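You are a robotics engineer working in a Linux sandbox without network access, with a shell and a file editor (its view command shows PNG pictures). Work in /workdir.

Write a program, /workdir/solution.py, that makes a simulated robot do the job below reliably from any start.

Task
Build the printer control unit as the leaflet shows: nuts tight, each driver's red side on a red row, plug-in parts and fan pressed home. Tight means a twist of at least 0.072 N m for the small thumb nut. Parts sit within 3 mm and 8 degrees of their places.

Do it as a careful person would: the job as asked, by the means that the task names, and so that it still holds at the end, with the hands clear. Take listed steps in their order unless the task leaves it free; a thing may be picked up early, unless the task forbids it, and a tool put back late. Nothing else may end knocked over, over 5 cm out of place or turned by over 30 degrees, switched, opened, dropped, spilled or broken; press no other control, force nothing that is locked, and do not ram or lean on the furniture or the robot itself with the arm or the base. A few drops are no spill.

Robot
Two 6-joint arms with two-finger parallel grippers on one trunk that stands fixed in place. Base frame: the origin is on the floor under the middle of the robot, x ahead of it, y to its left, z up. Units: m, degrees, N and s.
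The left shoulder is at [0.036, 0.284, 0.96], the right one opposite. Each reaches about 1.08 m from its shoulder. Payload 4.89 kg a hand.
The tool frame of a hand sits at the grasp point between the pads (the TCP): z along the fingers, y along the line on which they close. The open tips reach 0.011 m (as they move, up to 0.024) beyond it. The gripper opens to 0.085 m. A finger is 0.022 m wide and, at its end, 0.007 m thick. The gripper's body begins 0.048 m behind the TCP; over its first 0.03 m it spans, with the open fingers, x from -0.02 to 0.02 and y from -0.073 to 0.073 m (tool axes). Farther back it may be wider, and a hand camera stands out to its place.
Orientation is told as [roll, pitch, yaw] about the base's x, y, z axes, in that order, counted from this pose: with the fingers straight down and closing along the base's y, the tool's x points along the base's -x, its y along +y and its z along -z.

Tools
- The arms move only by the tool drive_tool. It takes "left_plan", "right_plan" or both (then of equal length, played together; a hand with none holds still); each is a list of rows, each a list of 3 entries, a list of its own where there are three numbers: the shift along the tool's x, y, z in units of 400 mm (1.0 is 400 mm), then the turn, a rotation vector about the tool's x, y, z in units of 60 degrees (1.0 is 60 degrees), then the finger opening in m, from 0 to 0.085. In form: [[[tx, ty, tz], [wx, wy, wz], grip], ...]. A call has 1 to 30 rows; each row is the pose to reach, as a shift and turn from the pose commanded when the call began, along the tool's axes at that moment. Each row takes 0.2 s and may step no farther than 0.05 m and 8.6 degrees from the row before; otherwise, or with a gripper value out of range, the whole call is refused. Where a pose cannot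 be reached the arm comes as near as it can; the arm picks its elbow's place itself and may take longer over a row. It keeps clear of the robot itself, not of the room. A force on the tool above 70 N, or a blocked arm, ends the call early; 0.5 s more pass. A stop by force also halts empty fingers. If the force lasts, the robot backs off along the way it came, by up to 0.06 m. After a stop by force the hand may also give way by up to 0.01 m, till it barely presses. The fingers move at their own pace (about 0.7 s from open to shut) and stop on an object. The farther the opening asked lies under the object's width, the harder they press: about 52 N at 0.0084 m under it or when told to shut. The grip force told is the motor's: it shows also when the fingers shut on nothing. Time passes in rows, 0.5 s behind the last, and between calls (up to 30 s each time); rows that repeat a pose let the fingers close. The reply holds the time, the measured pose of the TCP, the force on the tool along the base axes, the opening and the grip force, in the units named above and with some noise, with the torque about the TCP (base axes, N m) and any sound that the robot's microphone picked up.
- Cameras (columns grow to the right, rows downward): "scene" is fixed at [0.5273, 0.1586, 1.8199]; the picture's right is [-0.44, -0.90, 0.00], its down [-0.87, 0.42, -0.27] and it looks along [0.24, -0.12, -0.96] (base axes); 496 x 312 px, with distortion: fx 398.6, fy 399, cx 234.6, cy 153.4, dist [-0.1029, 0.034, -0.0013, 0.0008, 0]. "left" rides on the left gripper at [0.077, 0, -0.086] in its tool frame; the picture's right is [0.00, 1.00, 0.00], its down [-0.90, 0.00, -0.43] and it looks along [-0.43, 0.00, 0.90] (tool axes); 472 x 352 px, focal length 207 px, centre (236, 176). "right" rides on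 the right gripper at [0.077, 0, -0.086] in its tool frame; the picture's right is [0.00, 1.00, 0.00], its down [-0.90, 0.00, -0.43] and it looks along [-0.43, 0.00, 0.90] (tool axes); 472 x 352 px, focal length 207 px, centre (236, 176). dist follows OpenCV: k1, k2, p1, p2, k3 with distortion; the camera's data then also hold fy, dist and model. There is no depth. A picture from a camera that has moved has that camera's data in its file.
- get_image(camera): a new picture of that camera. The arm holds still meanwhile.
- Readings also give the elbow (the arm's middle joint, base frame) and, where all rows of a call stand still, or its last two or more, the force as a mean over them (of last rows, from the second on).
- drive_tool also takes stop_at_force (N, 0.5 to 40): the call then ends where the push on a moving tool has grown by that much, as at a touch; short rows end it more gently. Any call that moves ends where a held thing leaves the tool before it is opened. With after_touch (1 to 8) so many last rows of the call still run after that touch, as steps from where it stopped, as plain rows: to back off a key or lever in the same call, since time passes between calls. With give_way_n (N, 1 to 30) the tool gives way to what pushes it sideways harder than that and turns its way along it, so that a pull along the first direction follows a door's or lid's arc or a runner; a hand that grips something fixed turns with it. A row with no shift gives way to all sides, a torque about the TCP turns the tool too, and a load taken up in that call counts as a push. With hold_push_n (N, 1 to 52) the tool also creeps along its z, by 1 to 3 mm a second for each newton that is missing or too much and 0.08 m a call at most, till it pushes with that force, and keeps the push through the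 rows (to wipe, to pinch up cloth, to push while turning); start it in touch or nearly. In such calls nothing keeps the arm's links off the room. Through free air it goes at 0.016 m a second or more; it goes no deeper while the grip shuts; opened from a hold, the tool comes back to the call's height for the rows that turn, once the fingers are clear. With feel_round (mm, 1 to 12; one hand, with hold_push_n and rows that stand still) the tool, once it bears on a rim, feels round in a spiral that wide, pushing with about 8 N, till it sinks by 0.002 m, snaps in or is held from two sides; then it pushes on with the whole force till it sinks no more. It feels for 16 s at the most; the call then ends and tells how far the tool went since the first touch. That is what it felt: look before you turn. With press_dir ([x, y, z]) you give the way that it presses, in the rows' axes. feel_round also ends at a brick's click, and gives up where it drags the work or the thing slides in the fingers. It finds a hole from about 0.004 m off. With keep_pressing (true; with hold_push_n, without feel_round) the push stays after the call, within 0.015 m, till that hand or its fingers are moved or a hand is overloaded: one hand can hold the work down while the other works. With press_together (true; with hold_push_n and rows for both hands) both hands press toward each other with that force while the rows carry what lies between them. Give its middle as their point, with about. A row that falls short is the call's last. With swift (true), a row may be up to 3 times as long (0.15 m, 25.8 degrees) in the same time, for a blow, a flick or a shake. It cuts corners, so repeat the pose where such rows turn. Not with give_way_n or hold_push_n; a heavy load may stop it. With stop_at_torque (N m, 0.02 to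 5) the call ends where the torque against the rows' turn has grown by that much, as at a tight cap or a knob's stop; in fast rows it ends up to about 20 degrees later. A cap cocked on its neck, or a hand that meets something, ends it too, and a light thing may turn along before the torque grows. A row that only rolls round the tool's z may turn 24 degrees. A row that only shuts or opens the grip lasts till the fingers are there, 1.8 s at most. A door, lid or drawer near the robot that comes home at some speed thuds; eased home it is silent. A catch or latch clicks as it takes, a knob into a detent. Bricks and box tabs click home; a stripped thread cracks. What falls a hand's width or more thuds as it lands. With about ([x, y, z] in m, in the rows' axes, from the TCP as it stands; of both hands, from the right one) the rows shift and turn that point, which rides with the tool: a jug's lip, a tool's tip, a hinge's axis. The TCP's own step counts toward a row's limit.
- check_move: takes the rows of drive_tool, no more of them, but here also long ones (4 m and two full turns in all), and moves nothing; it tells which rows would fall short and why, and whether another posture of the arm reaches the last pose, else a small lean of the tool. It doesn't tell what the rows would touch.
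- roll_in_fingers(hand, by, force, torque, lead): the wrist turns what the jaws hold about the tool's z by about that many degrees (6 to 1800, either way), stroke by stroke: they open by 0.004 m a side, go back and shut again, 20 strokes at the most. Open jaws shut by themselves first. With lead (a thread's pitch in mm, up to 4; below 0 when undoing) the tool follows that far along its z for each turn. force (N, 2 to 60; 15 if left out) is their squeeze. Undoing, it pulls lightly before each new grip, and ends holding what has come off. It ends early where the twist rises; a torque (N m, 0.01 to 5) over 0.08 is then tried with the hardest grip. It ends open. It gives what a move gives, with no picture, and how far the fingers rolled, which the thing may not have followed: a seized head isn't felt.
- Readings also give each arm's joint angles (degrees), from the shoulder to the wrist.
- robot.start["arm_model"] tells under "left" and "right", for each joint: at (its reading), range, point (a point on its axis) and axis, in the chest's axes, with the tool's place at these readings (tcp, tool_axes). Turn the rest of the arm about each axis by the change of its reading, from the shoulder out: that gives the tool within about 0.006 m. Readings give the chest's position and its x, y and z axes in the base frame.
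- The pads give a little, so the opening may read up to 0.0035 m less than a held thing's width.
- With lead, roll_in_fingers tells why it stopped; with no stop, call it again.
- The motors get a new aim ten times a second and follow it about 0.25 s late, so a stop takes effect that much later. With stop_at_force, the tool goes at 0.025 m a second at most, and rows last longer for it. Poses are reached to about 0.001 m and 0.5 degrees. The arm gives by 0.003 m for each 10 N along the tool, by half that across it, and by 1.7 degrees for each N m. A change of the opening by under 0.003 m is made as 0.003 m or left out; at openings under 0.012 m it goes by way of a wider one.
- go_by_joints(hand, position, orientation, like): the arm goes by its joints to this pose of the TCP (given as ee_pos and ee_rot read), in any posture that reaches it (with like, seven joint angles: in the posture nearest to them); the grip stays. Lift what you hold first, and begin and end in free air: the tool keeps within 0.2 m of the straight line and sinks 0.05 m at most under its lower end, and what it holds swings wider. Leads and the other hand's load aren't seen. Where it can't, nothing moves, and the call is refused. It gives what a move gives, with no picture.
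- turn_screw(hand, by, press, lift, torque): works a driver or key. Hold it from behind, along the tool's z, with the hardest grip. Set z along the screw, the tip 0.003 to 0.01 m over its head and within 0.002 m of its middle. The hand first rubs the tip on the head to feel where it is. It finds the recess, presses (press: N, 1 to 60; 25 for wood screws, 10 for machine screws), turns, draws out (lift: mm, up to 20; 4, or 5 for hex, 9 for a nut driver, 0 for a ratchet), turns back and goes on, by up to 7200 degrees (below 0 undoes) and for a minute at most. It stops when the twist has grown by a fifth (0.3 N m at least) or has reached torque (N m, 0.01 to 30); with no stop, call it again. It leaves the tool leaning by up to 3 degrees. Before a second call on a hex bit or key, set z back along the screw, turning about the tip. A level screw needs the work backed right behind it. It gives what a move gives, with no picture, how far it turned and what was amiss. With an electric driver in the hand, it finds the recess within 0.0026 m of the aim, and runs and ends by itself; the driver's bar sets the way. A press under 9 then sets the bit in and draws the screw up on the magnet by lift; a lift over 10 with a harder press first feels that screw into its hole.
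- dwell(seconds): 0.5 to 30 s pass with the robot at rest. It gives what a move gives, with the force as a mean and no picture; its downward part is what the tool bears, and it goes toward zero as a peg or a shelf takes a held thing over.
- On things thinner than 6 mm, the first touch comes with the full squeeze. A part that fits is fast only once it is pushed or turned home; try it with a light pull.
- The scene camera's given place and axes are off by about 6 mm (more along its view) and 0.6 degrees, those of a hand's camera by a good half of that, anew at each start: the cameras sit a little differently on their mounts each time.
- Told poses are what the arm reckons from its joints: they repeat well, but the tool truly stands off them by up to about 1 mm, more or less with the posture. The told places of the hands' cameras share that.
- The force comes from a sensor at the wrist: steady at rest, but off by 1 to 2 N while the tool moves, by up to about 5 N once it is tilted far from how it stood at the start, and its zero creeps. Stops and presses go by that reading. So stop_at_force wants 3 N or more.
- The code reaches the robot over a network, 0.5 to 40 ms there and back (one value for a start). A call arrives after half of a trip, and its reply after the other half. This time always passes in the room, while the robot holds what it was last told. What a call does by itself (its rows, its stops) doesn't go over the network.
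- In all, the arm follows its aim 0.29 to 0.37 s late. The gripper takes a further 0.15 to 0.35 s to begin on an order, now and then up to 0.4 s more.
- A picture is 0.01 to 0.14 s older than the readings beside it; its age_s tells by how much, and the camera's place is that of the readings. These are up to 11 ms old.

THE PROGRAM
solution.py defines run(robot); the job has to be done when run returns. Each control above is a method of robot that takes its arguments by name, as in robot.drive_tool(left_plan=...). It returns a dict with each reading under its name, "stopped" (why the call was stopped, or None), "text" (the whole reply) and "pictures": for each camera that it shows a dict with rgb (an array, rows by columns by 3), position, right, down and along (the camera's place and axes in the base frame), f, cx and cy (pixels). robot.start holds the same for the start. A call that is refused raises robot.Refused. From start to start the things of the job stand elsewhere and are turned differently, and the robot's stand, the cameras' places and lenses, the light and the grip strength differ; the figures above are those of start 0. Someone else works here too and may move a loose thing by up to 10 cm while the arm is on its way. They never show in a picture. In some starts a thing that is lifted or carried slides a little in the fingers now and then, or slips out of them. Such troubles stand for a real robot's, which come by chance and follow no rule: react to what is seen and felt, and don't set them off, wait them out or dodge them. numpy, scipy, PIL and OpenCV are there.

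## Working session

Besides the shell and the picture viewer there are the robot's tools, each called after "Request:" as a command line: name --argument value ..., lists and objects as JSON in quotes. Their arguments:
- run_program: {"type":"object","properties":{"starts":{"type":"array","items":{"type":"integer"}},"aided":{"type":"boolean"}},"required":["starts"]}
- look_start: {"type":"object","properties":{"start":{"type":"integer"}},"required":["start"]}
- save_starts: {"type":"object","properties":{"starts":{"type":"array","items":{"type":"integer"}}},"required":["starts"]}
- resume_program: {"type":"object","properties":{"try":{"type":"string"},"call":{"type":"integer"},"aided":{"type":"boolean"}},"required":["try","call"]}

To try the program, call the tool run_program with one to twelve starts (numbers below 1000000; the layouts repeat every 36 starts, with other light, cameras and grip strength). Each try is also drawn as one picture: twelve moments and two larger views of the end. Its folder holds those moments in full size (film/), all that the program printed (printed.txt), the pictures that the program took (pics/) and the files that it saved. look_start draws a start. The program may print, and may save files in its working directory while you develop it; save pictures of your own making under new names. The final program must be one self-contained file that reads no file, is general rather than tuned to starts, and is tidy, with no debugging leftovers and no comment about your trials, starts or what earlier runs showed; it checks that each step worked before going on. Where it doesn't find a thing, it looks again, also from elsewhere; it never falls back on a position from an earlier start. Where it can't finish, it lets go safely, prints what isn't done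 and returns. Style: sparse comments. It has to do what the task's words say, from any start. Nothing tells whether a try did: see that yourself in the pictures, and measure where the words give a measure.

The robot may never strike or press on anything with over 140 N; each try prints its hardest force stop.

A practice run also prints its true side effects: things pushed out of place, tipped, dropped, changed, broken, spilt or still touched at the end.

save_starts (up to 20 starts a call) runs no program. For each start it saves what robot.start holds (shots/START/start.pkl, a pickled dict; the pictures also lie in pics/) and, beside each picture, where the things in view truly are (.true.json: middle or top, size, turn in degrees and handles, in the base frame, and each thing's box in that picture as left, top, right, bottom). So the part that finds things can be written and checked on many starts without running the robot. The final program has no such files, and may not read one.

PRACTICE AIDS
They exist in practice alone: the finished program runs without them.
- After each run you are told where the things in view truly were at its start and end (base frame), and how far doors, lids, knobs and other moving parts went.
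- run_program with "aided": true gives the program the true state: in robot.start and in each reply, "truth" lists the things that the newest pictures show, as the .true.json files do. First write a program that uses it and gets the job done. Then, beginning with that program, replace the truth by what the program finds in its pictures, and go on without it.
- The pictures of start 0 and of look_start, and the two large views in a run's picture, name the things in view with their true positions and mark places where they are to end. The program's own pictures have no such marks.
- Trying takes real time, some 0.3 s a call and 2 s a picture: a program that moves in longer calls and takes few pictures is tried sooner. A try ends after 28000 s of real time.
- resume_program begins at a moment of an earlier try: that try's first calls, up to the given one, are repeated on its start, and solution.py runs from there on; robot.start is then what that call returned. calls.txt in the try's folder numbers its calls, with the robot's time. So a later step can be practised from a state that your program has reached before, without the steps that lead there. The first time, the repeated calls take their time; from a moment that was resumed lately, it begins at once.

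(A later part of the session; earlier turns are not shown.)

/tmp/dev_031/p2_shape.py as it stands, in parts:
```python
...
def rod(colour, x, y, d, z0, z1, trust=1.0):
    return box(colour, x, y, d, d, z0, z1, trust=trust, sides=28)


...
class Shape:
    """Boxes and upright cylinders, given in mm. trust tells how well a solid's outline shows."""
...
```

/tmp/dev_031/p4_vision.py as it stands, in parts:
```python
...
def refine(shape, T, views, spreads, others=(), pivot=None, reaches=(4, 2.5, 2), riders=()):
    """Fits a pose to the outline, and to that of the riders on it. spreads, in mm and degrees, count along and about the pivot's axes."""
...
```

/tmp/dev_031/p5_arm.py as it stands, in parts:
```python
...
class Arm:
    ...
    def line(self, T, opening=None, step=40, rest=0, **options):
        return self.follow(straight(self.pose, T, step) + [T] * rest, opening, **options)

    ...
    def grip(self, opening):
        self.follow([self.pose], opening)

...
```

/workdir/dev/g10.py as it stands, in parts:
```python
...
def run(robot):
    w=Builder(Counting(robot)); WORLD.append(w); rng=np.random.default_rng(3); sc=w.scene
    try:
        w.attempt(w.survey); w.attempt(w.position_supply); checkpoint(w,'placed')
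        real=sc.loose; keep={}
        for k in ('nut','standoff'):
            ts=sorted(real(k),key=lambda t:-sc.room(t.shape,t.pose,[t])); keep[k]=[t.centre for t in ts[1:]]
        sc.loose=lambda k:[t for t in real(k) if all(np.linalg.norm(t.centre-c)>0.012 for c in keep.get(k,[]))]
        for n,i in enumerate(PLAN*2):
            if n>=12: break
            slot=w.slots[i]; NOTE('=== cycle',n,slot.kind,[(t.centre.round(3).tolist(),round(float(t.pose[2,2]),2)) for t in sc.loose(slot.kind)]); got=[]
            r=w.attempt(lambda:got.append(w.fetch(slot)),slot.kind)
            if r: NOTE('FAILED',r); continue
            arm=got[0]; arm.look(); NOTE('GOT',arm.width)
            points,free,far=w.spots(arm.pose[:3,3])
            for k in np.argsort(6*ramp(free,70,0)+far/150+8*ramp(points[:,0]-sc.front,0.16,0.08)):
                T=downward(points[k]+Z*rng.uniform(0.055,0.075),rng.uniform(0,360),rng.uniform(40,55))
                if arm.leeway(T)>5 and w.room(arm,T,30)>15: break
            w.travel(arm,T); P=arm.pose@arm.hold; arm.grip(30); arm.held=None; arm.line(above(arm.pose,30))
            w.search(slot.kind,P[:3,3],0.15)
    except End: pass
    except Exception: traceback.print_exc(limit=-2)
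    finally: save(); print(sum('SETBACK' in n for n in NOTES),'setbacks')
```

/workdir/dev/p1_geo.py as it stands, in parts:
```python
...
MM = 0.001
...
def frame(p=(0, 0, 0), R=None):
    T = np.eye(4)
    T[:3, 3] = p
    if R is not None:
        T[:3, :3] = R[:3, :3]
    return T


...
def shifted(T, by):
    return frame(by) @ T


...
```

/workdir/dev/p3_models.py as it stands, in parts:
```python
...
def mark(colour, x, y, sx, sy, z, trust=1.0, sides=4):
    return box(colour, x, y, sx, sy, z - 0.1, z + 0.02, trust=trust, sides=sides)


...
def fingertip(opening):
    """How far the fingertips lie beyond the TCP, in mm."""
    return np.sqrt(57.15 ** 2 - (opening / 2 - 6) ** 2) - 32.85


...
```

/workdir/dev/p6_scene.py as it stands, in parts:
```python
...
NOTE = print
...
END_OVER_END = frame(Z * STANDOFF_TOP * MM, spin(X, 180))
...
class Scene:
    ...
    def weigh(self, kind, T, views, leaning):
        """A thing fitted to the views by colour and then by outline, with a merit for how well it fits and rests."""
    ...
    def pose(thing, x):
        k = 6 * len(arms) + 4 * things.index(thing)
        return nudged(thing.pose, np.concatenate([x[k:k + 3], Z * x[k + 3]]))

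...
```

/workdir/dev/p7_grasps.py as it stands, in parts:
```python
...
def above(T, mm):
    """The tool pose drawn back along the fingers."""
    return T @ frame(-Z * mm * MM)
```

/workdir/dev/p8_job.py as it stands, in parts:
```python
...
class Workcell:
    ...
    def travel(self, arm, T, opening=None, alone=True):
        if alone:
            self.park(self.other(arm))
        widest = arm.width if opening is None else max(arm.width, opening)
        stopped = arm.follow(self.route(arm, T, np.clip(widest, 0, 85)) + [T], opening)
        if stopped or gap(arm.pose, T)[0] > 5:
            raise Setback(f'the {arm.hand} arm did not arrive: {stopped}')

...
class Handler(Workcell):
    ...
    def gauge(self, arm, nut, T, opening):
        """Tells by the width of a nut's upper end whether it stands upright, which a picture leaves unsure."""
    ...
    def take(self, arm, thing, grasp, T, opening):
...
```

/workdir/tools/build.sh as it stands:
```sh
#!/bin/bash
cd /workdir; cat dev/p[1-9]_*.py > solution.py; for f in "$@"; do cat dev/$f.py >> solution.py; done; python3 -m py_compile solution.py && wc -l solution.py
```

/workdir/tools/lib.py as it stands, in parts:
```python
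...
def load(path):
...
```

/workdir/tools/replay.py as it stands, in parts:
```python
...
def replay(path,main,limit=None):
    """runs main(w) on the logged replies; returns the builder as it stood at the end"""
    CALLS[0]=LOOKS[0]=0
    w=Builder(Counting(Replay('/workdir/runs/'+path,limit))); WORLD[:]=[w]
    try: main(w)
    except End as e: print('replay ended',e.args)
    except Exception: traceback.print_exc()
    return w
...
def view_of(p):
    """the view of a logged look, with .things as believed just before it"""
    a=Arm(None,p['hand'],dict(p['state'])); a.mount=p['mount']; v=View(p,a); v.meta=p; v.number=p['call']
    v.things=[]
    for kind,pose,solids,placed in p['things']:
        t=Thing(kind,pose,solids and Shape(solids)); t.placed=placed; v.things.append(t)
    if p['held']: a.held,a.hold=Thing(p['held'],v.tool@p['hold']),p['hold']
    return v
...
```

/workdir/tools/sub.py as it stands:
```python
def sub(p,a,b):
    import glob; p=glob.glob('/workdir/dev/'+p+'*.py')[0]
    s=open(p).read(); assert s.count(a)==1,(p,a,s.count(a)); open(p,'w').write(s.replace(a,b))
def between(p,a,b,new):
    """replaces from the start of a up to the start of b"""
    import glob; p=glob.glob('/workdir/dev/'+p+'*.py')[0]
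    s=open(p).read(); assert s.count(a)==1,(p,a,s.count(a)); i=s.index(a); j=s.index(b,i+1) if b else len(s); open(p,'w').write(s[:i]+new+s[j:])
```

```bash
cd /workdir && cat dev/p6_scene.py
```

```text
# ---------------------------------------------------------------- what lies where

DEBUG = __import__('collections').deque(maxlen=3)
NOTE = print
LANDMARK = {'supply': 'warm', 'board': 'blue'}
RIDERS = {'supply': ('standoff', 'nut'), 'board': tuple(SOCKETS)}
MOUNT_SPREADS = np.repeat((3 * MM, 0.35 * DEG), 3)
END_OVER_END = frame(Z * STANDOFF_TOP * MM, spin(X, 180))
ANY_TURN = Rotation.from_quat(np.random.default_rng(0).normal(size=(700, 4))).as_matrix()


class Thing:
    def __init__(self, kind, pose, shape=None):
        self.kind, self.pose, self.shape = kind, pose, shape or SHAPES[kind]
        self.placed, self.felt, self.failures, self.views, self.quality = False, False, 0, [], 1
        if kind == 'standoff' and pose[:3, 2] @ (Z - X / 3) < 0:
            self.pose = pose @ END_OVER_END

    @property
    def centre(self):
        return apply(self.pose, self.shape.centre)

    @property
    def solid(self):
        return self.shape, self.pose

    def distance(self, points):
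        return self.shape.distance(apply(inv(self.pose), points))

    def perched(self, scene):
        """Whether it is a small part that has fallen on the unit."""
        return self.shape.radius < 0.03 and self.centre[2] > scene.table + 0.033


@functools.lru_cache
def resting_turns(kind, rest=0):
    up, step = RESTS[kind][rest], 3 if SHAPES[kind].radius > 0.08 else 10
    lying = Rotation.align_vectors([Z], [up])[0].as_matrix()
    yaws = [0] if kind in ROUND and abs(up[2]) == 1 else range(0, 360, step)
    return np.array([rot(Z * yaw * DEG) @ lying for yaw in yaws])


def guesses(kind, turns, view, sign, blob, floor, aloft=False):
    """Poses of a thing, one for each turn, that put its patch of that sign on the blob.

    The thing rests on the floor given; if it is aloft, the patch itself is at that height.
    """
    shape = SHAPES[kind]
    poses = np.tile(np.eye(4), (len(turns), 1, 1))
    poses[:, :3, :3] = turns
    poses[:, :3, 3] = view.on_plane(blob.mean(0), floor) - turns @ shape.centre
    poses[:, 2, 3] = floor - (turns[:, 2] @ shape.corners.T).min(1)
    for _ in range(2):
        counts = skin_counts(shape, poses, view) * (SIGN_OF[shape.skin[2]] == SIGNS.index(sign))
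        middle = counts @ shape.skin[0] / np.maximum(counts.sum(1, keepdims=True), 1e-6)
        middle = np.einsum('nij,nj->ni', turns, middle) + poses[:, :3, 3]
        poses[:, :3, 3] += view.on_plane(np.tile(blob.mean(0), (len(turns), 1)), floor if aloft else middle[:, 2]) - middle
    return poses


def best_of(shape, poses, views, count):
    """The poses that agree best, leaving out near copies of a better one."""
    chosen = []
    for T in poses[np.argsort(-agreement(shape, poses, views)[0])[:25 * count]]:
        if len(chosen) < count and all(gap(T, other)[0] > 15 or gap(T, other)[1] > 60 for other in chosen):
            chosen.append(T)
    return chosen


def nearest_views(views, point, count):
    seeing = [view for view in views if view.shows(point, 8 * MM)]
    return sorted(seeing, key=lambda view: np.linalg.norm(view.pose[:3, 3] - point))[:count]


class Scene:
    """The table, the line where the leaflets stand, and the things in front of them."""

    def __init__(self):
        self.things, self.recent, self.table, self.front, self.back, self.sides = [], [], None, None, None, None

    def all(self, *kinds):
        return [thing for thing in self.things if thing.kind in kinds]

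    def one(self, kind):
        return next(iter(self.all(kind)), None)

    def loose(self, kind):
        return [thing for thing in self.all(kind) if not thing.placed]

    def others(self, thing):
        return [other.solid for other in self.things if other is not thing]

    def room(self, shape, T, skip=()):
        """The least distance in mm from a shape to the things and the leaflets; 30 at most."""
        corners, into = apply(T, shape.corners), inv(T)
        least = min(30 * MM, self.back - corners[:, 0].max())
        for thing in self.things:
            if thing not in skip and shape.distance(apply(into, thing.centre)) < thing.shape.radius + max(least, 0):
                dots = apply(into @ thing.pose, thing.shape.dots)
                dots = dots[(np.abs(dots - shape.centre) < shape.extent + max(least, 0)).all(1)]
                least = min(least, thing.distance(corners).min(), shape.distance(dots).min(initial=1))
        return least / MM

    def height(self, shape, T):
        """How many mm a shape stays above the table."""
        return (apply(T, shape.corners)[:, 2].min() - self.table) / MM

    def find_large(self, kind, sign, views, floors):
        shape, turns, found = SHAPES[kind], resting_turns(kind), []
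        for view in views:
            for blob in sorted(view.blobs(sign), key=len)[-8:]:
                where = view.on_plane(blob.mean(0), np.mean(floors))
                if len(blob) > 30 and where[0] < (self.back or 1.2) and abs(where[1]) < 0.7:
                    poses = np.concatenate([guesses(kind, turns, view, sign, blob, floor) for floor in floors])
                    found += best_of(shape, poses, [view], len(floors))
        if not found:
            return None
        lift, lean = (1, 0) if len(floors) == 1 else (6, 5 * (kind == 'board'))
        results = [climb(shape, T, nearest_views(views, apply(T, shape.centre), 5), (4, 4, lift, lean, lean, 2), 5 + lean)
                   for T in best_of(shape, np.array(found), views, 5)]
        T, _, share = max(results, key=lambda result: result[1])
        return T if share > 0.25 else None

    def shift(self, thing, T):
        """Gives a thing a new pose; what is built on the supply goes along."""
        change = T @ inv(thing.pose)
        for other in self.things:
            if other is thing or thing.placed and other.placed:
                other.pose = change @ other.pose

    def locate(self, thing, view, held=()):
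        """Measures the supply or the board in a picture, along with the parts that sit on it; tells whether it was found."""
        def fitted(T):
            solids = {other: (other.shape, T @ inv(thing.pose) @ other.pose) if other.placed and thing.placed else other.solid
                      for other in self.things if other is not thing}
            riding = [solids.pop(rider) for rider in riders]
            return refine(thing.shape, T, [view], (3, 3, 1, lean, lean, 1.5), [*solids.values(), *held], None, (6, 4, 2.5, 2), riding)

        riders = [other for other in self.things if other.placed and other.kind in RIDERS[thing.kind]]
        lean = 0.15 if thing.placed else 1
        fit = near = fitted(thing.pose)
        if near.quality < 0.5:
            starts = [thing.pose @ frame(axis * step * MM) for axis in (X, Y) for step in (-14, -7, 7, 14)]
            T = self.find_large(thing.kind, LANDMARK[thing.kind], [view], [thing.pose[2, 3]])
            starts += [T] * int(T is not None and not (thing.placed and gap(T, thing.pose)[1] > 60))
            fit = max([near] + [fitted(T) for T in starts], key=lambda fit: fit.support * (1.2 if fit is near else 1))
        DEBUG.append(('locate', thing.kind, fit.quality, fit.support, gap(fit.pose, thing.pose)))
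        if fit.quality > 0.36 and fit.support > (20 if gap(fit.pose, thing.pose)[0] < 3 else 60):
            self.shift(thing, fit.pose)
            thing.views = [view]
            return True
        return False

    def plan_view(self, views, image, height, scale):
        """The mean of image(view) over the views, laid flat at a height; also the x and y of rows and columns."""
        xs, ys = np.arange(0.55, 1.25, scale), np.arange(-0.6, 0.7, scale)
        points = np.stack([*np.meshgrid(xs, ys, indexing='ij'), np.full((len(xs), len(ys)), height)], -1)
        total, weight = np.zeros((2, len(xs), len(ys)), np.float32)
        for view in views:
            uv = view.project(points)
            free = cv2.erode(view.free * (view.painted(self.others(None)) < 0), np.ones((7, 7), np.uint8))
            say = view.sample(free, uv) / np.linalg.norm(points - view.pose[:3, 3], axis=-1) ** 4
            total, weight = total + say * view.sample(image(view), uv), weight + say
        return (total / np.maximum(weight, 1e-6)).astype(np.float32), xs, ys

    def find_bounds(self, views):
        """The white feet of the leaflets make one long bright step across the table, and its front edge another."""
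        def steps(view):
            return np.clip(-cv2.Sobel(np.log(view.image[..., 0] + 20), -1, 0, 1, ksize=5) / -40, -1, 1)

        plan, xs, _ = self.plan_view(views, steps, self.table, 2 * MM)
        depths = apply(self.one('supply').pose, SHAPES['supply'].corners)[:, 0]
        self.back = xs[(plan.mean(1) * (xs > depths.max() - 0.01)).argmax()]
        self.front = xs[(np.abs(np.median(plan, 1)) * (xs < min(depths.min() + 0.02, self.back - 0.2))).argmax()]

    def find_caddy(self, views):
        """The caddy is as grey as the table, but its slots and the sides of its blocks are dark."""
        def grooves(view):
            light = np.log(cv2.GaussianBlur(view.image[..., 0], (0, 0), 0.7) + 20)
            grey = 1 - cv2.dilate(view.signs[:5].max(0), np.ones((9, 9), np.uint8)) / np.float32(255)
            return np.minimum(cv2.morphologyEx(light, cv2.MORPH_BLACKHAT, np.ones((9, 9), np.uint8)), 0.6) * grey

        shape, scale, half = SHAPES['caddy'], 2.5 * MM, 42
        plan, xs, ys = self.plan_view(views, grooves, self.table + 10 * MM, scale)
        plan[xs > self.back - 0.01] = 0
        grid = np.stack([*np.mgrid[-half:half + 1, -half:half + 1] * scale, np.full((2 * half + 1,) * 2, 10 * MM)], -1)
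        blocks = (shape.distance(grid) < 0).astype(np.float32)
        plate = (shape.distance(grid - Z * 8 * MM) < 0).astype(np.float32)
        pattern, found = blocks - plate * blocks.sum() / plate.sum(), []
        for yaw in range(0, 360, 3):
            turned = cv2.warpAffine(pattern, cv2.getRotationMatrix2D((half, half), yaw, 1), pattern.shape)
            _, score, _, (column, row) = cv2.minMaxLoc(cv2.filter2D(plan, -1, turned, borderType=cv2.BORDER_CONSTANT))
            found.append((score, frame([xs[row], ys[column], self.table], rot(Z * yaw * DEG))))
        fits = [refine(shape, T, nearest_views(views, T[:3, 3], 3), (4, 4, 0.5, 0.1, 0.1, 3), self.others(None), reaches=(5, 4, 3, 2))
                for _, T in sorted(found, key=lambda entry: -entry[0])[:6]]
        best = max(fits, key=lambda fit: fit.support)
        if best.quality > 0.25:
            self.things.append(Thing('caddy', best.pose))

    def floors(self, view, blob):
        """The heights of the surfaces that a small thing seen at a blob may lie on."""
        floors = [self.table]
        for kind, levels in (('caddy', (5, 12)), ('supply', (DECK,)), ('board', (PCB_TOP, SOCKET_TOP))):
            for thing, level in itertools.product(self.all(kind), levels):
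                floor = thing.pose[2, 3] + level * MM
                if (np.abs(apply(inv(thing.pose), view.on_plane(blob.mean(0), floor + 6 * MM))[:2]) < thing.shape.half[0, :2] + 0.02).all():
                    floors.append(floor)
        return [floor for floor in floors if floor == max(floors) or not self.hidden(view.pose, view.on_plane(blob.mean(0), floor + 10 * MM))]

    def triangulate(self, view, sign, blob):
        """The height at which the latest pictures from elsewhere show a blob's colour on its line of sight, and those pictures."""
        heights = self.table + np.arange(0, 0.09, 0.002)
        points = view.on_plane(np.tile(blob.mean(0), (len(heights), 1)), heights)
        others = [other for other in self.recent if unit(other.pose[:3, 3] - points[25]) @ unit(view.pose[:3, 3] - points[25]) < 0.97]
        votes = np.array([other.sample(cv2.blur((other.signs[SIGNS.index(sign)] > 127).astype(np.float32), (11, 11)),
                                       other.project(points)[None])[0] for other in others]).reshape(-1, len(heights))
        best = votes.sum(0).argmax()
        return heights[best], [other for other, vote in zip(others, votes) if vote[best] > 0.3]

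    def on_caddy(self, thing):
        return not thing.perched(self) and thing.shape.radius < 0.03 and any(
            caddy.distance(thing.centre * (1, 1, 0) + Z * self.table) < 4 * MM for caddy in self.all('caddy'))

    def lodged(self, thing):
        """Whether a plug-in part stands upright in the caddy, where it may sit tight."""
        return thing.kind not in STANDING and thing.pose[2, 2] > 0.8 and self.on_caddy(thing)

    def on_unit(self, view, blob):
        """Whether a blob is seen against the supply, the board or what is built on them."""
        return any(self.accounts(thing, view, blob, 3) > 0.5 for thing in self.all(*LANDMARK))

    def hidden(self, camera, point):
        """Whether something stands between a camera and what lies at a point."""
        to = apply(inv(camera), point)
        solids = [(thing.shape, inv(camera) @ thing.pose) for thing in self.things if np.linalg.norm(thing.centre - point) > 8 * MM]
        return first_hit(solids, unit(to)[None])[0][0] < np.linalg.norm(to) - 10 * MM

    def exposure(self, camera, thing):
        """The share of a thing that no other thing hides from a camera."""
        to = apply(inv(camera) @ thing.pose, thing.shape.dots[::len(thing.shape.dots) // 40])
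        depths = first_hit([(shape, inv(camera) @ T) for shape, T in self.others(thing)], unit(to))[0]
        return np.mean(depths > np.linalg.norm(to, axis=1) - 10 * MM)

    def witnesses(self, views, point, count=3):
        return nearest_views([view for view in views if not self.hidden(view.pose, point)], point, count)

    def weigh(self, kind, T, views, leaning):
        """A thing fitted to the views by colour and then by outline, with a merit for how well it fits and rests."""
        shape, give = SHAPES[kind], np.array((2, 2, 3, 12, 12, 6) if leaning else (2, 2, 0.3, 1, 1, 6))
        T = climb(shape, T, views, give * 0.8, 5 if leaning else 3, 48 if leaning else 24)[0]
        near = [thing.solid for thing in self.things if thing.distance(apply(T, shape.centre)) < 0.04]
        fit = refine(shape, T, views, give, near, reaches=(2.5, 2))
        (score,), (area,) = agreement(shape, fit.pose[None], views)
        thing = Thing(kind, fit.pose)
        thing.views, thing.share, thing.quality = views, score / max(area, 1), fit.quality
        afloat = abs(min(self.room(shape, fit.pose), self.height(shape, fit.pose))) * (fit.pose[2, 2] < 0.95 or kind in ROUND)
        usual = abs(thing.pose[2, :3] @ RESTS[kind][0]) > 0.9 and thing.pose[2, 2] > -0.5
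        thing.merit = (score + 3 * fit.support - 1.2 * fit.length) / len(views) + 25 * usual - 20 * max(afloat - 1, 0)
        return thing

    def identify(self, sign, view, blob, views, tries=3, kinds=None):
        """The thing that best explains a blob, or an unknown obstacle, or None."""
        found, floors = [], self.floors(view, blob)
        uneven = floors != [self.table]
        height, partners = self.triangulate(view, sign, blob) if kinds and uneven else (None, [])
        for floor, kind in itertools.product([height] if partners else floors, kinds or SUSPECTS[sign]):
            point = view.on_plane(blob.mean(0), floor + 8 * MM)
            seeing = [view] + (partners[::-1] or [other for other in self.witnesses(views, point) if other is not view])[:2]
            choices = [resting_turns(kind, rest) for rest, up in enumerate(RESTS[kind]) if up[2] < 1 or kind not in FUSES or uneven]
            for rest, choice in enumerate(choices + [ANY_TURN] * (uneven and tries > 3)):
                poses = guesses(kind, choice, view, sign, blob, floor, bool(partners))
                for T in best_of(SHAPES[kind], poses, seeing, tries - 1 if rest in (0, len(choices)) else 1):
                    search = ((12, 12, 0, 0, 0, 15), 6, 48) if kind == 'fan' else ((1.5, 1.5, 0, 0, 0, 5), 2, 20)
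                    T, score, _ = climb(SHAPES[kind], T, seeing, *search)
                    found.append((score / len(seeing) * (1 if rest else 1.3), kind, T, seeing))
        found.sort(key=lambda entry: -entry[0])
        found = [self.weigh(kind, T, seeing, leaning) for score, kind, T, seeing in found[:tries] if score > 0
                 for leaning in {False, uneven}]
        thing = max(found, key=lambda thing: thing.merit, default=None)
        DEBUG.append((sign, len(blob), found, thing and self.accounts(thing, view, blob, 1.2)))
        if thing and thing.merit > 35 and thing.share > 0.18 and thing.quality > 0.3 and self.accounts(thing, view, blob, 1.2) > 0.75:
            return thing
        spread = view.on_plane(blob, self.table + 10 * MM)
        (x, y), sides, yaw = cv2.minAreaRect((spread[:, :2] / MM).astype(np.float32))
        if sign != 'bright' and min(sides) > 14 and not uneven and not kinds:
            shape = Shape([box('table', 0, 0, *sides, 0, 28, trust=0)])
            return Thing('other', frame([x * MM, y * MM, self.table], rot(Z * yaw * DEG)), shape)
        return None

    @staticmethod
    def accounts(thing, view, blob, slack):
        """The share of a blob's pixels that look at a thing, or past it by less than slack mm."""
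        eye, radius = view.pose[:3, 3], thing.shape.radius + slack * MM
        rays = view.rays(blob[::1 + len(blob) // 40].astype(float)) @ view.pose[:3, :3].T
        nearest = rays @ (thing.centre - eye)
        if np.linalg.norm(eye + rays * nearest[:, None] - thing.centre, axis=1).min() > radius:
            return 0
        depths = nearest[:, None] + np.arange(-radius, radius, 1.5 * slack * MM)
        return (thing.distance(eye + rays[:, None] * depths[..., None]).min(1) < slack * MM).mean()

    def take_in(self, views, wanted=None):
        """Adds what these views show that is not known yet; on the unit itself, only things of the wanted kind."""
        blobs = [(sign, view, blob) for view in views for sign in SUSPECTS for blob in view.blobs(sign)]
        blobs = [(sign, view, blob, view.on_plane(blob.mean(0), self.table + 6 * MM)) for sign, view, blob in blobs]
        blobs.sort(key=lambda b: (list(SUSPECTS).index(b[0]), not b[1].shows(b[3], 12 * MM), -len(b[2])))
        for sign, view, blob, where in blobs:
            on_unit = self.on_unit(view, blob)
            where = view.on_plane(blob.mean(0), self.table + 0.05) if on_unit else where
            distance = np.linalg.norm(view.pose[:3, 3] - where)
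            area = len(blob) * (distance / view.f / MM) ** 2
            inside = self.front - 0.02 < where[0] < self.back - 4 * MM and abs(where[1]) < 0.66
            if not inside or distance > (0.42 if len(views) > 1 else 0.3) or area < 30 or not view.shows(where, 12 * MM * (len(views) == 1)):
                continue
            known = [thing for thing in self.things if thing.kind not in ('caddy', 'rest', *LANDMARK) and not (on_unit and thing.placed)]
            if any(self.accounts(thing, view, blob, 3) > 0.5 for thing in known):
                continue
            if on_unit:
                thing = wanted in SUSPECTS[sign] and self.identify(sign, view, blob, [], 6, [wanted])
            else:
                thing = self.on_table(view, sign, blob, views) and self.identify(sign, view, blob, views)
            if thing:
                self.things.append(thing)

    def review(self, view, target=None, wanted=None):
        """Forgets the loose things that have gone, measures the target anew, and adds what has turned up."""
        if target and target.kind in LANDMARK:
            if not self.locate(target, view):
                raise Moved(f'the {target.kind} is not where it was')
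            target = None
        if target and self.on_caddy(target):
            caddy = self.one('caddy')
            fit = refine(caddy.shape, caddy.pose, [view], (4, 4, 0.2, 0.1, 0.1, 3), self.others(caddy), reaches=(6, 4, 3, 2))
            caddy.pose = fit.pose if fit.quality > 0.3 else caddy.pose
        if target and target.perched(self):
            wanted = target.kind
        if wanted:
            base = next(thing for thing in self.all('board') + self.all('supply') if thing.placed)
            if view.shows(base.centre) and np.linalg.norm(base.centre - view.pose[:3, 3]) < 0.25:
                self.locate(base, view)
            view.discount([thing.solid for thing in self.things if thing.placed or thing.kind == 'board'])
            self.recent = self.recent[-3:] + [view]
        for thing in [thing for thing in self.things if thing.kind not in FIXTURES + ('board',) and not thing.placed]:
            near = np.linalg.norm(thing.centre - view.pose[:3, 3]) < 0.25
            if thing is target or near and view.shows(thing.centre, 10 * MM) and not self.hidden(view.pose, thing.centre):
                blobs = [(sign, blob) for sign in SUSPECTS if thing.kind in SUSPECTS[sign] for blob in view.blobs(sign)
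                         if self.accounts(thing, view, blob, 4) > 0.4]
                if not blobs or thing is target:
                    self.things.remove(thing)
                if blobs and thing is target:
                    sign, blob = max(blobs, key=lambda entry: len(entry[1]) * (thing.kind != 'driver' or entry[0] == 'blue'))
                    unmoved = agreement(thing.shape, thing.pose[None], [view])[0][0] > 0
                    better = self.identify(sign, view, blob, thing.views * int(unmoved), 6, wanted and [wanted])
                    if better and better.kind != 'other':
                        vars(thing).update(vars(better), failures=thing.failures)
                    else:
                        thing.failures += 1
                    if thing.failures < 5:
                        self.things.append(thing)
        self.things = [thing for thing in self.things if thing.kind != 'other' or not view.shows(thing.centre, thing.shape.radius)
                       or np.linalg.norm(thing.centre - view.pose[:3, 3]) > 0.25 or self.hidden(view.pose, thing.centre + Z * 0.02)]
        self.take_in([view], wanted)

    def on_table(self, view, sign, blob, views):
        """Whether other views show the blob's colour at the same place, unlike things on the floor."""
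        points = view.on_plane(np.tile(blob[len(blob) // 2], (12, 1)), self.table + np.linspace(0, 0.06, 12))
        others = [other for other in self.witnesses(views, points[1], count=4) if other is not view]
        votes = [other.sample(cv2.dilate(other.signs[SIGNS.index(sign)], np.ones((7, 7), np.uint8)), other.project(points)[None])[0]
                 for other in others]
        return not others or np.mean(votes, 0).max() > 75


def turned_round(view, T):
    """Whether a driver, seen along its rows, shows its red side where the pose T has the black one."""
    end = np.sign(apply(inv(T), view.pose[:3, 3])[1]) * 10.25
    red, black = (view.sample(view.signs[SIGNS.index('red')], view.project(apply(T, points * MM))[None]).mean() / 255
                  for side in BOTH for points in [np.array([(side * x, end, z) for x in (5.7, 6.35, 7) for z in (1, 2, 3, 4)])])
    return black > max(red, 0.35)


def find_mount(view):
    """How a camera sits on its hand, from where it sees the fingers."""
    def fit(start, reaches):
        result = Fit([(view, view.gripper, lambda x: inv(nudged(start, x)), [])], MOUNT_SPREADS, reaches)
        return result.support, nudged(start, result.x)

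    starts = [shifted(CAMERA, CAMERA[:3, :3] @ offset * MM) for offset in itertools.product((-6, -3, 0, 3, 6), (-4, 0, 4), (-4, 0, 4))]
    return fit(max((fit(start, (4, 3)) for start in starts), key=lambda result: result[0])[1], (3, 2))[1]


def calibrate(views, things):
    """Refines the cameras' mounts together with the poses of large, level things that several views show."""
    arms = list(dict.fromkeys(view.arm for view in views))

    def mount(arm, x):
        return nudged(arm.mount, x[6 * arms.index(arm):])

    def pose(thing, x):
        k = 6 * len(arms) + 4 * things.index(thing)
        return nudged(thing.pose, np.concatenate([x[k:k + 3], Z * x[k + 3]]))

    terms = [(view, view.gripper, lambda x, arm=arm: inv(mount(arm, x)), [])
             for arm in arms for view in [view for view in views if view.arm is arm][:3]]
    terms += [(view, thing.shape, lambda x, v=view, t=thing: inv(v.tool @ mount(v.arm, x)) @ pose(t, x),
               [other.solid for other in things if other is not thing])
              for thing in things for view in views if np.linalg.norm(view.pose[:3, 3] - thing.centre) < 0.36]
    x = Fit(terms, np.concatenate([MOUNT_SPREADS] * len(arms) + [[3 * MM] * 3 + [DEG]] * len(things)), (4, 3, 2, 2)).x
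    for thing in things:
        thing.pose = pose(thing, x)
    for arm in arms:
        arm.mount = mount(arm, x)
```

```bash
cd /workdir && cat tools/sub.py; cat tools/replay.py; python3 - <<'E'
import pickle
try:
    d=pickle.load(open('/tmp/nuts.pkl','rb')); print(type(d),len(d)); print(str(d[0] if isinstance(d,list) else list(d.items())[0])[:600])
except Exception as e: print(e)
E
ls -t /tmp/*.py | head -10; grep -l nuts.pkl /tmp/*.py tools/*.py
```

```text
def sub(p,a,b):
    import glob; p=glob.glob('/workdir/dev/'+p+'*.py')[0]
    s=open(p).read(); assert s.count(a)==1,(p,a,s.count(a)); open(p,'w').write(s.replace(a,b))
def between(p,a,b,new):
    """replaces from the start of a up to the start of b"""
    import glob; p=glob.glob('/workdir/dev/'+p+'*.py')[0]
    s=open(p).read(); assert s.count(a)==1,(p,a,s.count(a)); i=s.index(a); j=s.index(b,i+1) if b else len(s); open(p,'w').write(s[:i]+new+s[j:])
exec(open('/workdir/tools/lib.py').read())
exec(compile(open('/workdir/dev/debug.py').read(),'/workdir/dev/debug.py','exec'),globals())
def replay(path,main,limit=None):
    """runs main(w) on the logged replies; returns the builder as it stood at the end"""
    CALLS[0]=LOOKS[0]=0
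    w=Builder(Counting(Replay('/workdir/runs/'+path,limit))); WORLD[:]=[w]
    try: main(w)
    except End as e: print('replay ended',e.args)
    except Exception: traceback.print_exc()
    return w
def looks(path): return list(stream('/workdir/runs/'+path+'/looks.pkl'))
def view_of(p):
    """the view of a logged look, with .things as believed just before it"""
    a=Arm(None,p['hand'],dict(p['state'])); a.mount=p['mount']; v=View(p,a); v.meta=p; v.number=p['call']
    v.things=[]
    for kind,pose,solids,placed in p['things']:
        t=Thing(kind,pose,solids and Shape(solids)); t.placed=placed; v.things.append(t)
    if p['held']: a.held,a.hold=Thing(p['held'],v.tool@p['hold']),p['hold']
    return v
def whole(v,s=1):
    a=overlay(v,[t.solid for t in v.things if t.shape.edges.size]+([v.arm.held.solid] if v.arm.held else []),c=(236,176),half=(236,176),s=s,gain=1.1,found=False)
    cv2.putText(a,f"{v.meta['call']} {v.arm.hand}",(5,20),0,0.6,(0,255,255),2); return a
def label(a,t): cv2.putText(a,str(t),(5,20),0,0.6,(0,255,255),2); return a
def world(path,name):
    """a builder restored from a checkpoint, without a robot"""
    g={}; exec(open(f'/workdir/runs/{path}/cp_{name}.py').read(),g)
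    w=Builder(Counting(Replay('/workdir/runs/'+path))); restore(w,g['STATE']); return w
<class 'list'> 263
('031_start47', 'table', {'position': array([ 0.727 , -0.1168,  0.8812]), 'right': array([0.0592, 0.9982, 0.0034]), 'down': array([ 0.9017, -0.055 ,  0.4288]), 'along': array([ 0.4283, -0.0223, -0.9034]), 'f': 207.3, 'cx': 236.0, 'cy': 176.0, 'age_s': 0.018, 'rgb': array([[[148, 157, 165],
        [146, 156, 164],
        [148, 159, 168],
        ...,
        [165, 175, 188],
        [164, 174, 188],
        [163, 174, 188]],

       [[136, 143, 151],
        [131, 140, 147],
        [130, 140, 147],
        ...,
        [165, 176, 189],
        [164, 175, 187],
        [163, 175, 188]],

    
/tmp/a.py
/tmp/e.py
/tmp/nuts.py
/tmp/solution_debug_031.py
/tmp/p6_old.py
/tmp/solution_debug_027.py
/tmp/t.py
/tmp/a5.py
/tmp/a4.py
/tmp/a3.py
/tmp/nuts.py
```

```bash
cd /workdir && cat /tmp/nuts.py; cat /tmp/a.py | head -50; cat /tmp/e.py | head -40; cat tools/lib.py | head -30
```

```text
exec(open('/workdir/tools/replay.py').read())
D=[]
for run in ('031_start47','031_start51','031_start46','031_start49','031_start50','031_start52','030_start40','030_start42','030_start44','030_start45'):
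    L=looks(run); table=world(run,'placed').scene.table
    for i,p in enumerate(L[:-1]):
        if i<12: continue
        if p['held']=='nut': D.append((run,'held',p,table,None)); continue
        if p['held']: continue
        v=view_of(p)
        for k,T,_,placed in L[i+1]['things']+p['things']:
            c=apply(T,SHAPES[k].centre) if k=='nut' else None
            if k=='nut' and not placed and np.linalg.norm(c-v.pose[:3,3])<0.2 and v.shows(c,0.012) and c[2]<table+0.015:
                if not any(d[2] is p and np.linalg.norm(d[4]-c)<0.03 for d in D): D.append((run,'table',p,table,c))
pickle.dump(D,open('/tmp/nuts.pkl','wb')); print(len(D),sum(d[1]=='held' for d in D))
exec(open('/workdir/tools/chain.py').read())
rng=np.random.default_rng(int(sys.argv[2]))
for slot in (9,13,15,17,18):
    k=leaflet()[slot].kind; run,cp=sys.argv[1],str(slot-1); sc=world(run,cp).scene
    for rest in range(len(RESTS[k])):
        if k in FUSES and rest: continue
        n=0
        while n<2:
            xy=rng.uniform((sc.front+0.03,-0.35),(sc.back-0.03,0.35)); yaw=rng.uniform(0,360)
            r=chain(run,cp,slot,rest,xy,yaw)
            if r:
                n+=1
                if r[0]!='ok' or r[1]>20 or len(r[2])>3: print(k,rest,xy.round(2),round(yaw),r[0],'%.0fs'%r[1],' '.join(r[2]),flush=True)
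print('done')
exec(open('/workdir/tools/sub.py').read())
sub('p8',"3 * rest[2] * (kind in ROUND)","3 * round(rest[2] ** 3) * (kind in ROUND)")
import sys,pickle,glob,time
sys.path.insert(0,'/workdir/tools')
from sheet import sheet
for _f in sorted(glob.glob('/workdir/dev/p[1-9]_*.py')): exec(compile(open(_f).read(),_f,'exec'),globals())
np.set_printoptions(precision=4,suppress=True,linewidth=200)
def load(path):
    L=pickle.load(open(path,'rb')); rd={}; rd.update(L[0]['state']); arms={h:Arm(None,h,rd) for h in HANDS}; views=[]; truth=[]
    for p in L:
        rd.update(p['state']); v=View(p,arms[p['hand']]); v.meta=p; views.append(v)
        if 'mount' in p: arms[p['hand']].mount=p['mount']
        tr=p.get('truth') or []
        for t in tr['things'] if isinstance(tr,dict) else tr:
            if not any(u['name']==t['name'] and u['centre']==t['centre'] for u in truth): truth.append(t)
    return arms,views,truth
def overlay(view,things,c=None,half=60,s=4,gain=1.3,found=True,flip=True):
    """things: (shape, pose in base)"""
    things=[(sh,inv(view.pose)@T) for sh,T in things]
    if c is None: c=view.pixels(apply(things[0][1],things[0][0].centre))
    hx,hy=(half,half) if np.isscalar(half) else half
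    o=np.round(c).astype(int)-(hx,hy); o=np.clip(o,-300,450)
    a=cv2.copyMakeBorder(np.clip(view.rgb,0,255),500,500,500,500,0)[o[1]+500:o[1]+500+2*hy,o[0]+500:o[0]+500+2*hx,::-1]
    a=(255*(a/255.)**(1/gain)).astype(np.uint8)
    a=np.ascontiguousarray(cv2.resize(a,None,fx=s,fy=s,interpolation=cv2.INTER_CUBIC))
    for i,(sh,T) in enumerate(things):
        P,uv,n,w,cl=find_edges(view,sh,T,things[:i]+things[i+1:],2)
        if not len(P): continue
        for q,r,k in zip(view.pixels(apply(T,P)),uv,cl):
            cv2.circle(a,tuple(np.round(((q-o+0.5)*s-0.5)*16).astype(int)),14,(255,0,255),-1,cv2.LINE_AA,4)
            if found and k>0.3: cv2.circle(a,tuple(np.round(((r-o+0.5)*s-0.5)*16).astype(int)),10,(255,255,0),-1,cv2.LINE_AA,4)
    return np.ascontiguousarray(a[::-1,::-1]) if flip else a
```

```bash
cd /workdir && cat > /tmp/b.py <<'E'
exec(open('/workdir/tools/replay.py').read())
D=pickle.load(open('/tmp/nuts.pkl','rb'))
def nut(d,h): return Shape([rod('brass',0,0,15.5,h,12),rod('brass',0,0,d,0,h)]+[mark('hole',0,0,4.6,4.6,z,sides=28) for z in (0.08,12)])
V=[(10,4.3),(11.6,4.3),(11.6,5),(11,5),(10,5)]
S=[nut(*v) for v in V]; out={'held':[],'table':[]}
for run,what,p,table,c in D[::2]:
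    v=view_of(p); row=[]
    for sh in S:
        if what=='held':
            T=v.tool@p['hold']; f=refine(sh,T,[v],(1.5,0.25,1,0.7,0.3,0.7),[t.solid for t in v.things],None,(3,2,1.5))
        else:
            T=frame([c[0],c[1],table]); f=refine(sh,T,[v],(2,2,0.3,1,1,6),[t.solid for t in v.things if np.linalg.norm(t.centre-c)>0.008],None,(3,2.5,2))
        row.append((f.quality,f.support))
    out[what].append(row)
for k,r in out.items(): print(k,len(r),dict(zip(V,np.mean(r,0).round(3).tolist())))
E
timeout 550 python3 /tmp/b.py
```

```text
held 55 {(10, 4.3): [0.474, 23.433], (11.6, 4.3): [0.441, 24.981], (11.6, 5): [0.439, 22.301], (11, 5): [0.448, 23.213], (10, 5): [0.466, 22.944]}
table 77 {(10, 4.3): [0.577, 29.812], (11.6, 4.3): [0.574, 31.043], (11.6, 5): [0.579, 30.937], (11, 5): [0.581, 29.933], (10, 5): [0.58, 29.708]}
```

```bash
cd /workdir && cat > /tmp/e.py <<'E'
exec(open('/workdir/tools/sub.py').read())
between('p8',"    def gauge(self","    def take(self",'''    def gauge(self, arm, nut, T, opening):
        """Tells by the width of a nut's upper end whether it stands upright, which a picture leaves unsure."""
        spare = 8.4 + fingertip(14) - (T[2, 3] - nut.pose[2, 3]) / MM
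        if spare < -0.8:
            return True
        T, width = shifted(T, Z * max(spare, 0) * MM), 0
        self.travel(arm, above(T, 15), opening)
        arm.grip(opening)
        for order in () if arm.line(T, step=4, rest=2, stop_at_force=4) else (17.5, 14, 8.5):
            arm.grip(order)
            if arm.width > order + 0.9:
                width = arm.width
                break
        NOTE('gauge', '%.1f' % width)
        arm.grip(opening)
        arm.line(above(T, 15), step=8)
        if 10 < width < 13:
            nut.pose, nut.felt = self.scene.weigh('nut', nut.pose @ END_OVER_END, nut.views[:1], False).pose, True
        elif not 13 < width < 17:
            nut.failures, nut.views = nut.failures + 1, []
        return 13 < width < 17

''')
E
python3 /tmp/e.py; sed -i 's/            w.travel(arm,T); P=arm.pose@arm.hold;/            with contextlib.suppress(Setback): w.travel(arm,T)\n            P=arm.pose@arm.hold;/' dev/g10.py; sed -i 's/if n>=12: break/if n>=8: break/' dev/g10.py; tail -8 dev/g10.py; tools/build.sh debug g10
```

```text
                T=downward(points[k]+Z*rng.uniform(0.055,0.075),rng.uniform(0,360),rng.uniform(40,55))
                if arm.leeway(T)>5 and w.room(arm,T,30)>15: break
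            with contextlib.suppress(Setback): w.travel(arm,T)
            P=arm.pose@arm.hold; arm.grip(30); arm.held=None; arm.line(above(arm.pose,30))
            w.search(slot.kind,P[:3,3],0.15)
    except End: pass
    except Exception: traceback.print_exc(limit=-2)
    finally: save(); print(sum('SETBACK' in n for n in NOTES),'setbacks')
2531 solution.py
```

Request:
run_program --starts '[50,44]'

```text
start 50: the program ran to its end; ended at 440 s after 235 calls; force stops 0; side effects: none; picture: runs/036_start50/film.png
truly, at the start (base frame, m): power supply middle [0.86, 0.0, 0.758], turned -90.0 degrees; printer mainboard middle [0.895, -0.295, 0.747], turned -102.0 degrees; nylon standoff middle [0.753, 0.133, 0.736], turned 59.0 degrees; nylon standoff middle [0.948, 0.084, 0.736], turned -147.0 degrees; nylon standoff middle [0.674, 0.144, 0.736], turned -150.0 degrees; nylon standoff middle [0.768, -0.023, 0.736], turned -15.0 degrees; small thumb nut middle [0.758, 0.077, 0.736], turned 62.0 degrees; small thumb nut middle [0.875, -0.151, 0.736], turned -46.0 degrees; small thumb nut middle [0.915, -0.175, 0.736], turned 108.0 degrees; small thumb nut middle [0.668, -0.219, 0.736], turned -141.0 degrees; stepper driver middle [0.686, 0.063, 0.737], turned 34.0 degrees; stepper driver middle [0.687, 0.35, 0.737], turned -169.0 degrees; stepper driver middle [0.829, 0.136, 0.737], turned 51.0 degrees; stepper driver middle [0.764, 0.015, 0.737], turned -147.0 degrees; red fuse middle [0.8, 0.393, 0.732], turned 154.0 degrees; blue fuse middle [0.926, 0.389, 0.732], turned -19.0 degrees
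truly, at the end (base frame, m): power supply middle [0.816, -0.014, 0.758], turned -90.0 degrees; printer mainboard middle [0.895, -0.295, 0.747], turned -102.0 degrees; nylon standoff middle [0.842, 0.448, 0.736], turned -83.0 degrees; nylon standoff middle [0.719, -0.175, 0.736], turned -15.0 degrees; small thumb nut middle [0.76, 0.184, 0.736], turned 64.0 degrees; small thumb nut middle [0.875, -0.151, 0.736], turned -46.0 degrees; small thumb nut middle [0.915, -0.175, 0.736], turned 108.0 degrees; small thumb nut middle [0.802, -0.279, 0.738], turned 34.0 degrees; stepper driver middle [0.686, 0.063, 0.737], turned 34.0 degrees; stepper driver middle [0.687, 0.35, 0.737], turned -169.0 degrees; stepper driver middle [0.829, 0.136, 0.737], turned 51.0 degrees; stepper driver middle [0.759, 0.264, 0.737], turned -146.0 degrees; red fuse middle [0.8, 0.393, 0.732], turned 154.0 degrees; blue fuse middle [0.926, 0.389, 0.732], turned -19.0 degrees; yellow relay middle [0.701, 0.233, 0.737], turned -117.0 degrees; green terminal plug middle [0.873, 0.132, 0.736], turned -146.0 degrees
0 setbacks

start 44: the program ran to its end; ended at 491 s after 264 calls; force stops 0; side effects: none; picture: runs/036_start44/film.png
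truly, at the start (base frame, m): power supply middle [0.883, -0.11, 0.758], turned -92.0 degrees; printer mainboard middle [0.895, -0.398, 0.747], turned -90.0 degrees; nylon standoff middle [0.661, -0.26, 0.736], turned 149.0 degrees; nylon standoff middle [0.796, -0.032, 0.736], turned 139.0 degrees; nylon standoff middle [0.661, 0.189, 0.736], turned 87.0 degrees; nylon standoff middle [0.69, 0.12, 0.736], turned -64.0 degrees; small thumb nut middle [0.649, -0.041, 0.736], turned -43.0 degrees; small thumb nut middle [0.702, -0.275, 0.736], turned -46.0 degrees; small thumb nut middle [0.743, -0.337, 0.736], turned -22.0 degrees; small thumb nut middle [0.828, -0.339, 0.736], turned 178.0 degrees; stepper driver middle [0.822, 0.059, 0.742], turned -45.0 degrees; stepper driver middle [0.933, 0.126, 0.737], turned 108.0 degrees; stepper driver middle [0.77, 0.086, 0.737], turned 151.0 degrees; stepper driver middle [0.72, 0.006, 0.737], turned -54.0 degrees; red fuse middle [0.768, 0.361, 0.732], turned 35.0 degrees; blue fuse middle [0.711, 0.091, 0.732], turned 39.0 degrees
truly, at the end (base frame, m): power supply middle [0.81, -0.085, 0.758], turned -92.0 degrees; printer mainboard middle [0.895, -0.398, 0.747], turned -90.0 degrees; nylon standoff middle [0.661, -0.26, 0.736], turned 149.0 degrees; nylon standoff middle [0.699, -0.058, 0.736], turned 139.0 degrees; nylon standoff middle [0.871, 0.296, 0.736], turned -125.0 degrees; small thumb nut middle [0.649, -0.041, 0.736], turned -43.0 degrees; small thumb nut middle [0.702, -0.275, 0.736], turned -46.0 degrees; small thumb nut middle [0.743, -0.337, 0.736], turned -22.0 degrees; small thumb nut middle [0.754, -0.239, 0.736], turned -35.0 degrees; stepper driver middle [0.77, 0.086, 0.737], turned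 151.0 degrees; stepper driver middle [0.72, 0.006, 0.737], turned -54.0 degrees; red fuse middle [0.768, 0.361, 0.732], turned 35.0 degrees; blue fuse middle [0.711, 0.091, 0.732], turned 39.0 degrees; yellow relay middle [0.799, 0.309, 0.737], turned 71.0 degrees; green terminal plug middle [0.725, 0.162, 0.736], turned -17.0 degrees; green terminal plug middle [0.665, -0.118, 0.736], turned -94.0 degrees
0 setbacks
```

```bash
cd /workdir; ls runs/036_start50 | head -20; for s in 50 44; do grep -hE "cycle|gauge|GOT|SETBACK|FAILED|descent" runs/036_start$s/notes.txt | cut -c1-130; echo; done
```

```text
calls.txt
cp_placed.py
film
film.png
looks.pkl
notes.txt
pics
printed.txt
replies.pkl
solution.py
[33] gauge 16.0
[38] descent nut set lowest False touched False early -0.3 [-0.2 -0.3  0.8]
[50] descent standoff set lowest False touched False early 0.4 [0.5 0.  0.2]
[62] descent driver pass lowest True touched True early -2.0 [ 0.4 -0.3  0.8]
[76] descent supply set lowest False touched False early -0.5 [-0.2 -0.7 -0.7]
[82] === cycle 0 nut [([0.668, -0.218, 0.736], 1.0)]
[89] gauge 16.0
[94] descent nut set lowest False touched False early -0.3 [ 0.  -0.3  0.3]
[97] GOT 16.0
[102] === cycle 1 nut [([0.801, -0.304, 0.736], 1.0)]
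[109] gauge 16.0
[114] descent nut set lowest False touched False early -0.4 [-0.3 -0.6  0.3]
[117] GOT 16.0
[122] === cycle 2 standoff [([0.675, 0.144, 0.736], 1.0)]
[128] descent standoff set lowest False touched False early -0.5 [ 0.7 -0.1  0.5]
[131] GOT 12.8
[137] === cycle 3 nut [([0.788, -0.315, 0.736], 1.0)]
[145] gauge 16.0
[150] descent nut set lowest False touched False early -0.2 [-0.2  0.  -0.6]
[153] GOT 16.0
[158] === cycle 4 nut [([0.805, -0.292, 0.736], 1.0)]
[165] gauge 15.6
[170] descent nut set lowest False touched False early -0.6 [ 0.4 -0.6 -0.2]
[173] GOT 15.6
[178] === cycle 5 standoff [([0.87, 0.389, 0.736], 1.0)]
[184] descent standoff set lowest False touched False early 0.4 [ 0.  -0.3  0.9]
[187] GOT 12.8
[192] === cycle 6 nut [([0.807, -0.299, 0.736], 1.0)]
[200] gauge 16.0
[205] descent nut set lowest False touched False early -0.4 [0.2 0.4 0. ]
[208] GOT 16.0
[213] === cycle 7 nut [([0.8, -0.268, 0.736], -1.0)]
[222] gauge 15.1
[227] descent nut set lowest False touched False early -0.0 [ 0.4 -0.1  0. ]
[230] GOT 15.6

[31] descent standoff set lowest False touched False early -0.2 [0.  0.1 0.6]
[43] descent fan pass lowest False touched False early -0.3 [ 0.1 -0.3  1. ]
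[55] descent supply set lowest False touched False early -0.5 [0.2 0.3 1.2]
[61] === cycle 0 nut [([0.829, -0.339, 0.737], 1.0)]
[68] gauge 16.0
[73] descent nut set lowest False touched False early 0.1 [0.1 0.2 0.2]
[76] GOT 16.0
[81] === cycle 1 nut [([0.799, -0.296, 0.737], 1.0)]
[88] gauge 16.0
[93] descent nut set lowest False touched False early 0.1 [-0.1 -0.1  0.1]
[96] GOT 16.0
[101] === cycle 2 standoff [([0.662, 0.19, 0.737], 1.0)]
[107] descent standoff set lowest False touched False early -0.2 [-0.2  0.5  0.3]
[110] GOT 13.1
[115] === cycle 3 nut [([0.783, -0.486, 0.737], 1.0)]
[123] descent nut move lowest True touched False early -1.3 [ 1.1 -1.8  3.9]
[135] descent nut move lowest True touched True early -1.3 [ 0.2 -4.1  1.9]
[150] gauge 16.0
[155] descent nut set lowest False touched False early -0.2 [ 0.  -0.5  0.3]
[158] GOT 16.0
[163] === cycle 4 nut [([0.802, -0.415, 0.737], 1.0)]
[170] gauge 15.7
[175] descent nut set lowest False touched False early -0.3 [0.2 0.  0.4]
[178] GOT 15.699999999999998
[183] === cycle 5 standoff [([0.886, 0.341, 0.737], 1.0)]
[189] descent standoff set lowest False touched False early -0.2 [-0.3  0.   0.6]
[192] GOT 13.1
[197] === cycle 6 nut [([0.801, -0.272, 0.739], 0.02)]
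[203] descent nut move lowest True touched True early -1.4 [-0.1 -0.2  0.4]
[216] descent nut move lowest True touched False early -1.5 [ 0.3 -0.2  2.5]
[230] gauge 16.0
[235] descent nut set lowest False touched False early -0.5 [ 0.5 -0.4 -0.1]
[238] GOT 16.0
[244] === cycle 7 nut [([0.785, -0.258, 0.737], 1.0)]
[251] gauge 16.0
[256] descent nut set lowest False touched False early -0.7 [ 0.3 -0.3  0.3]
[259] GOT 16.0
```

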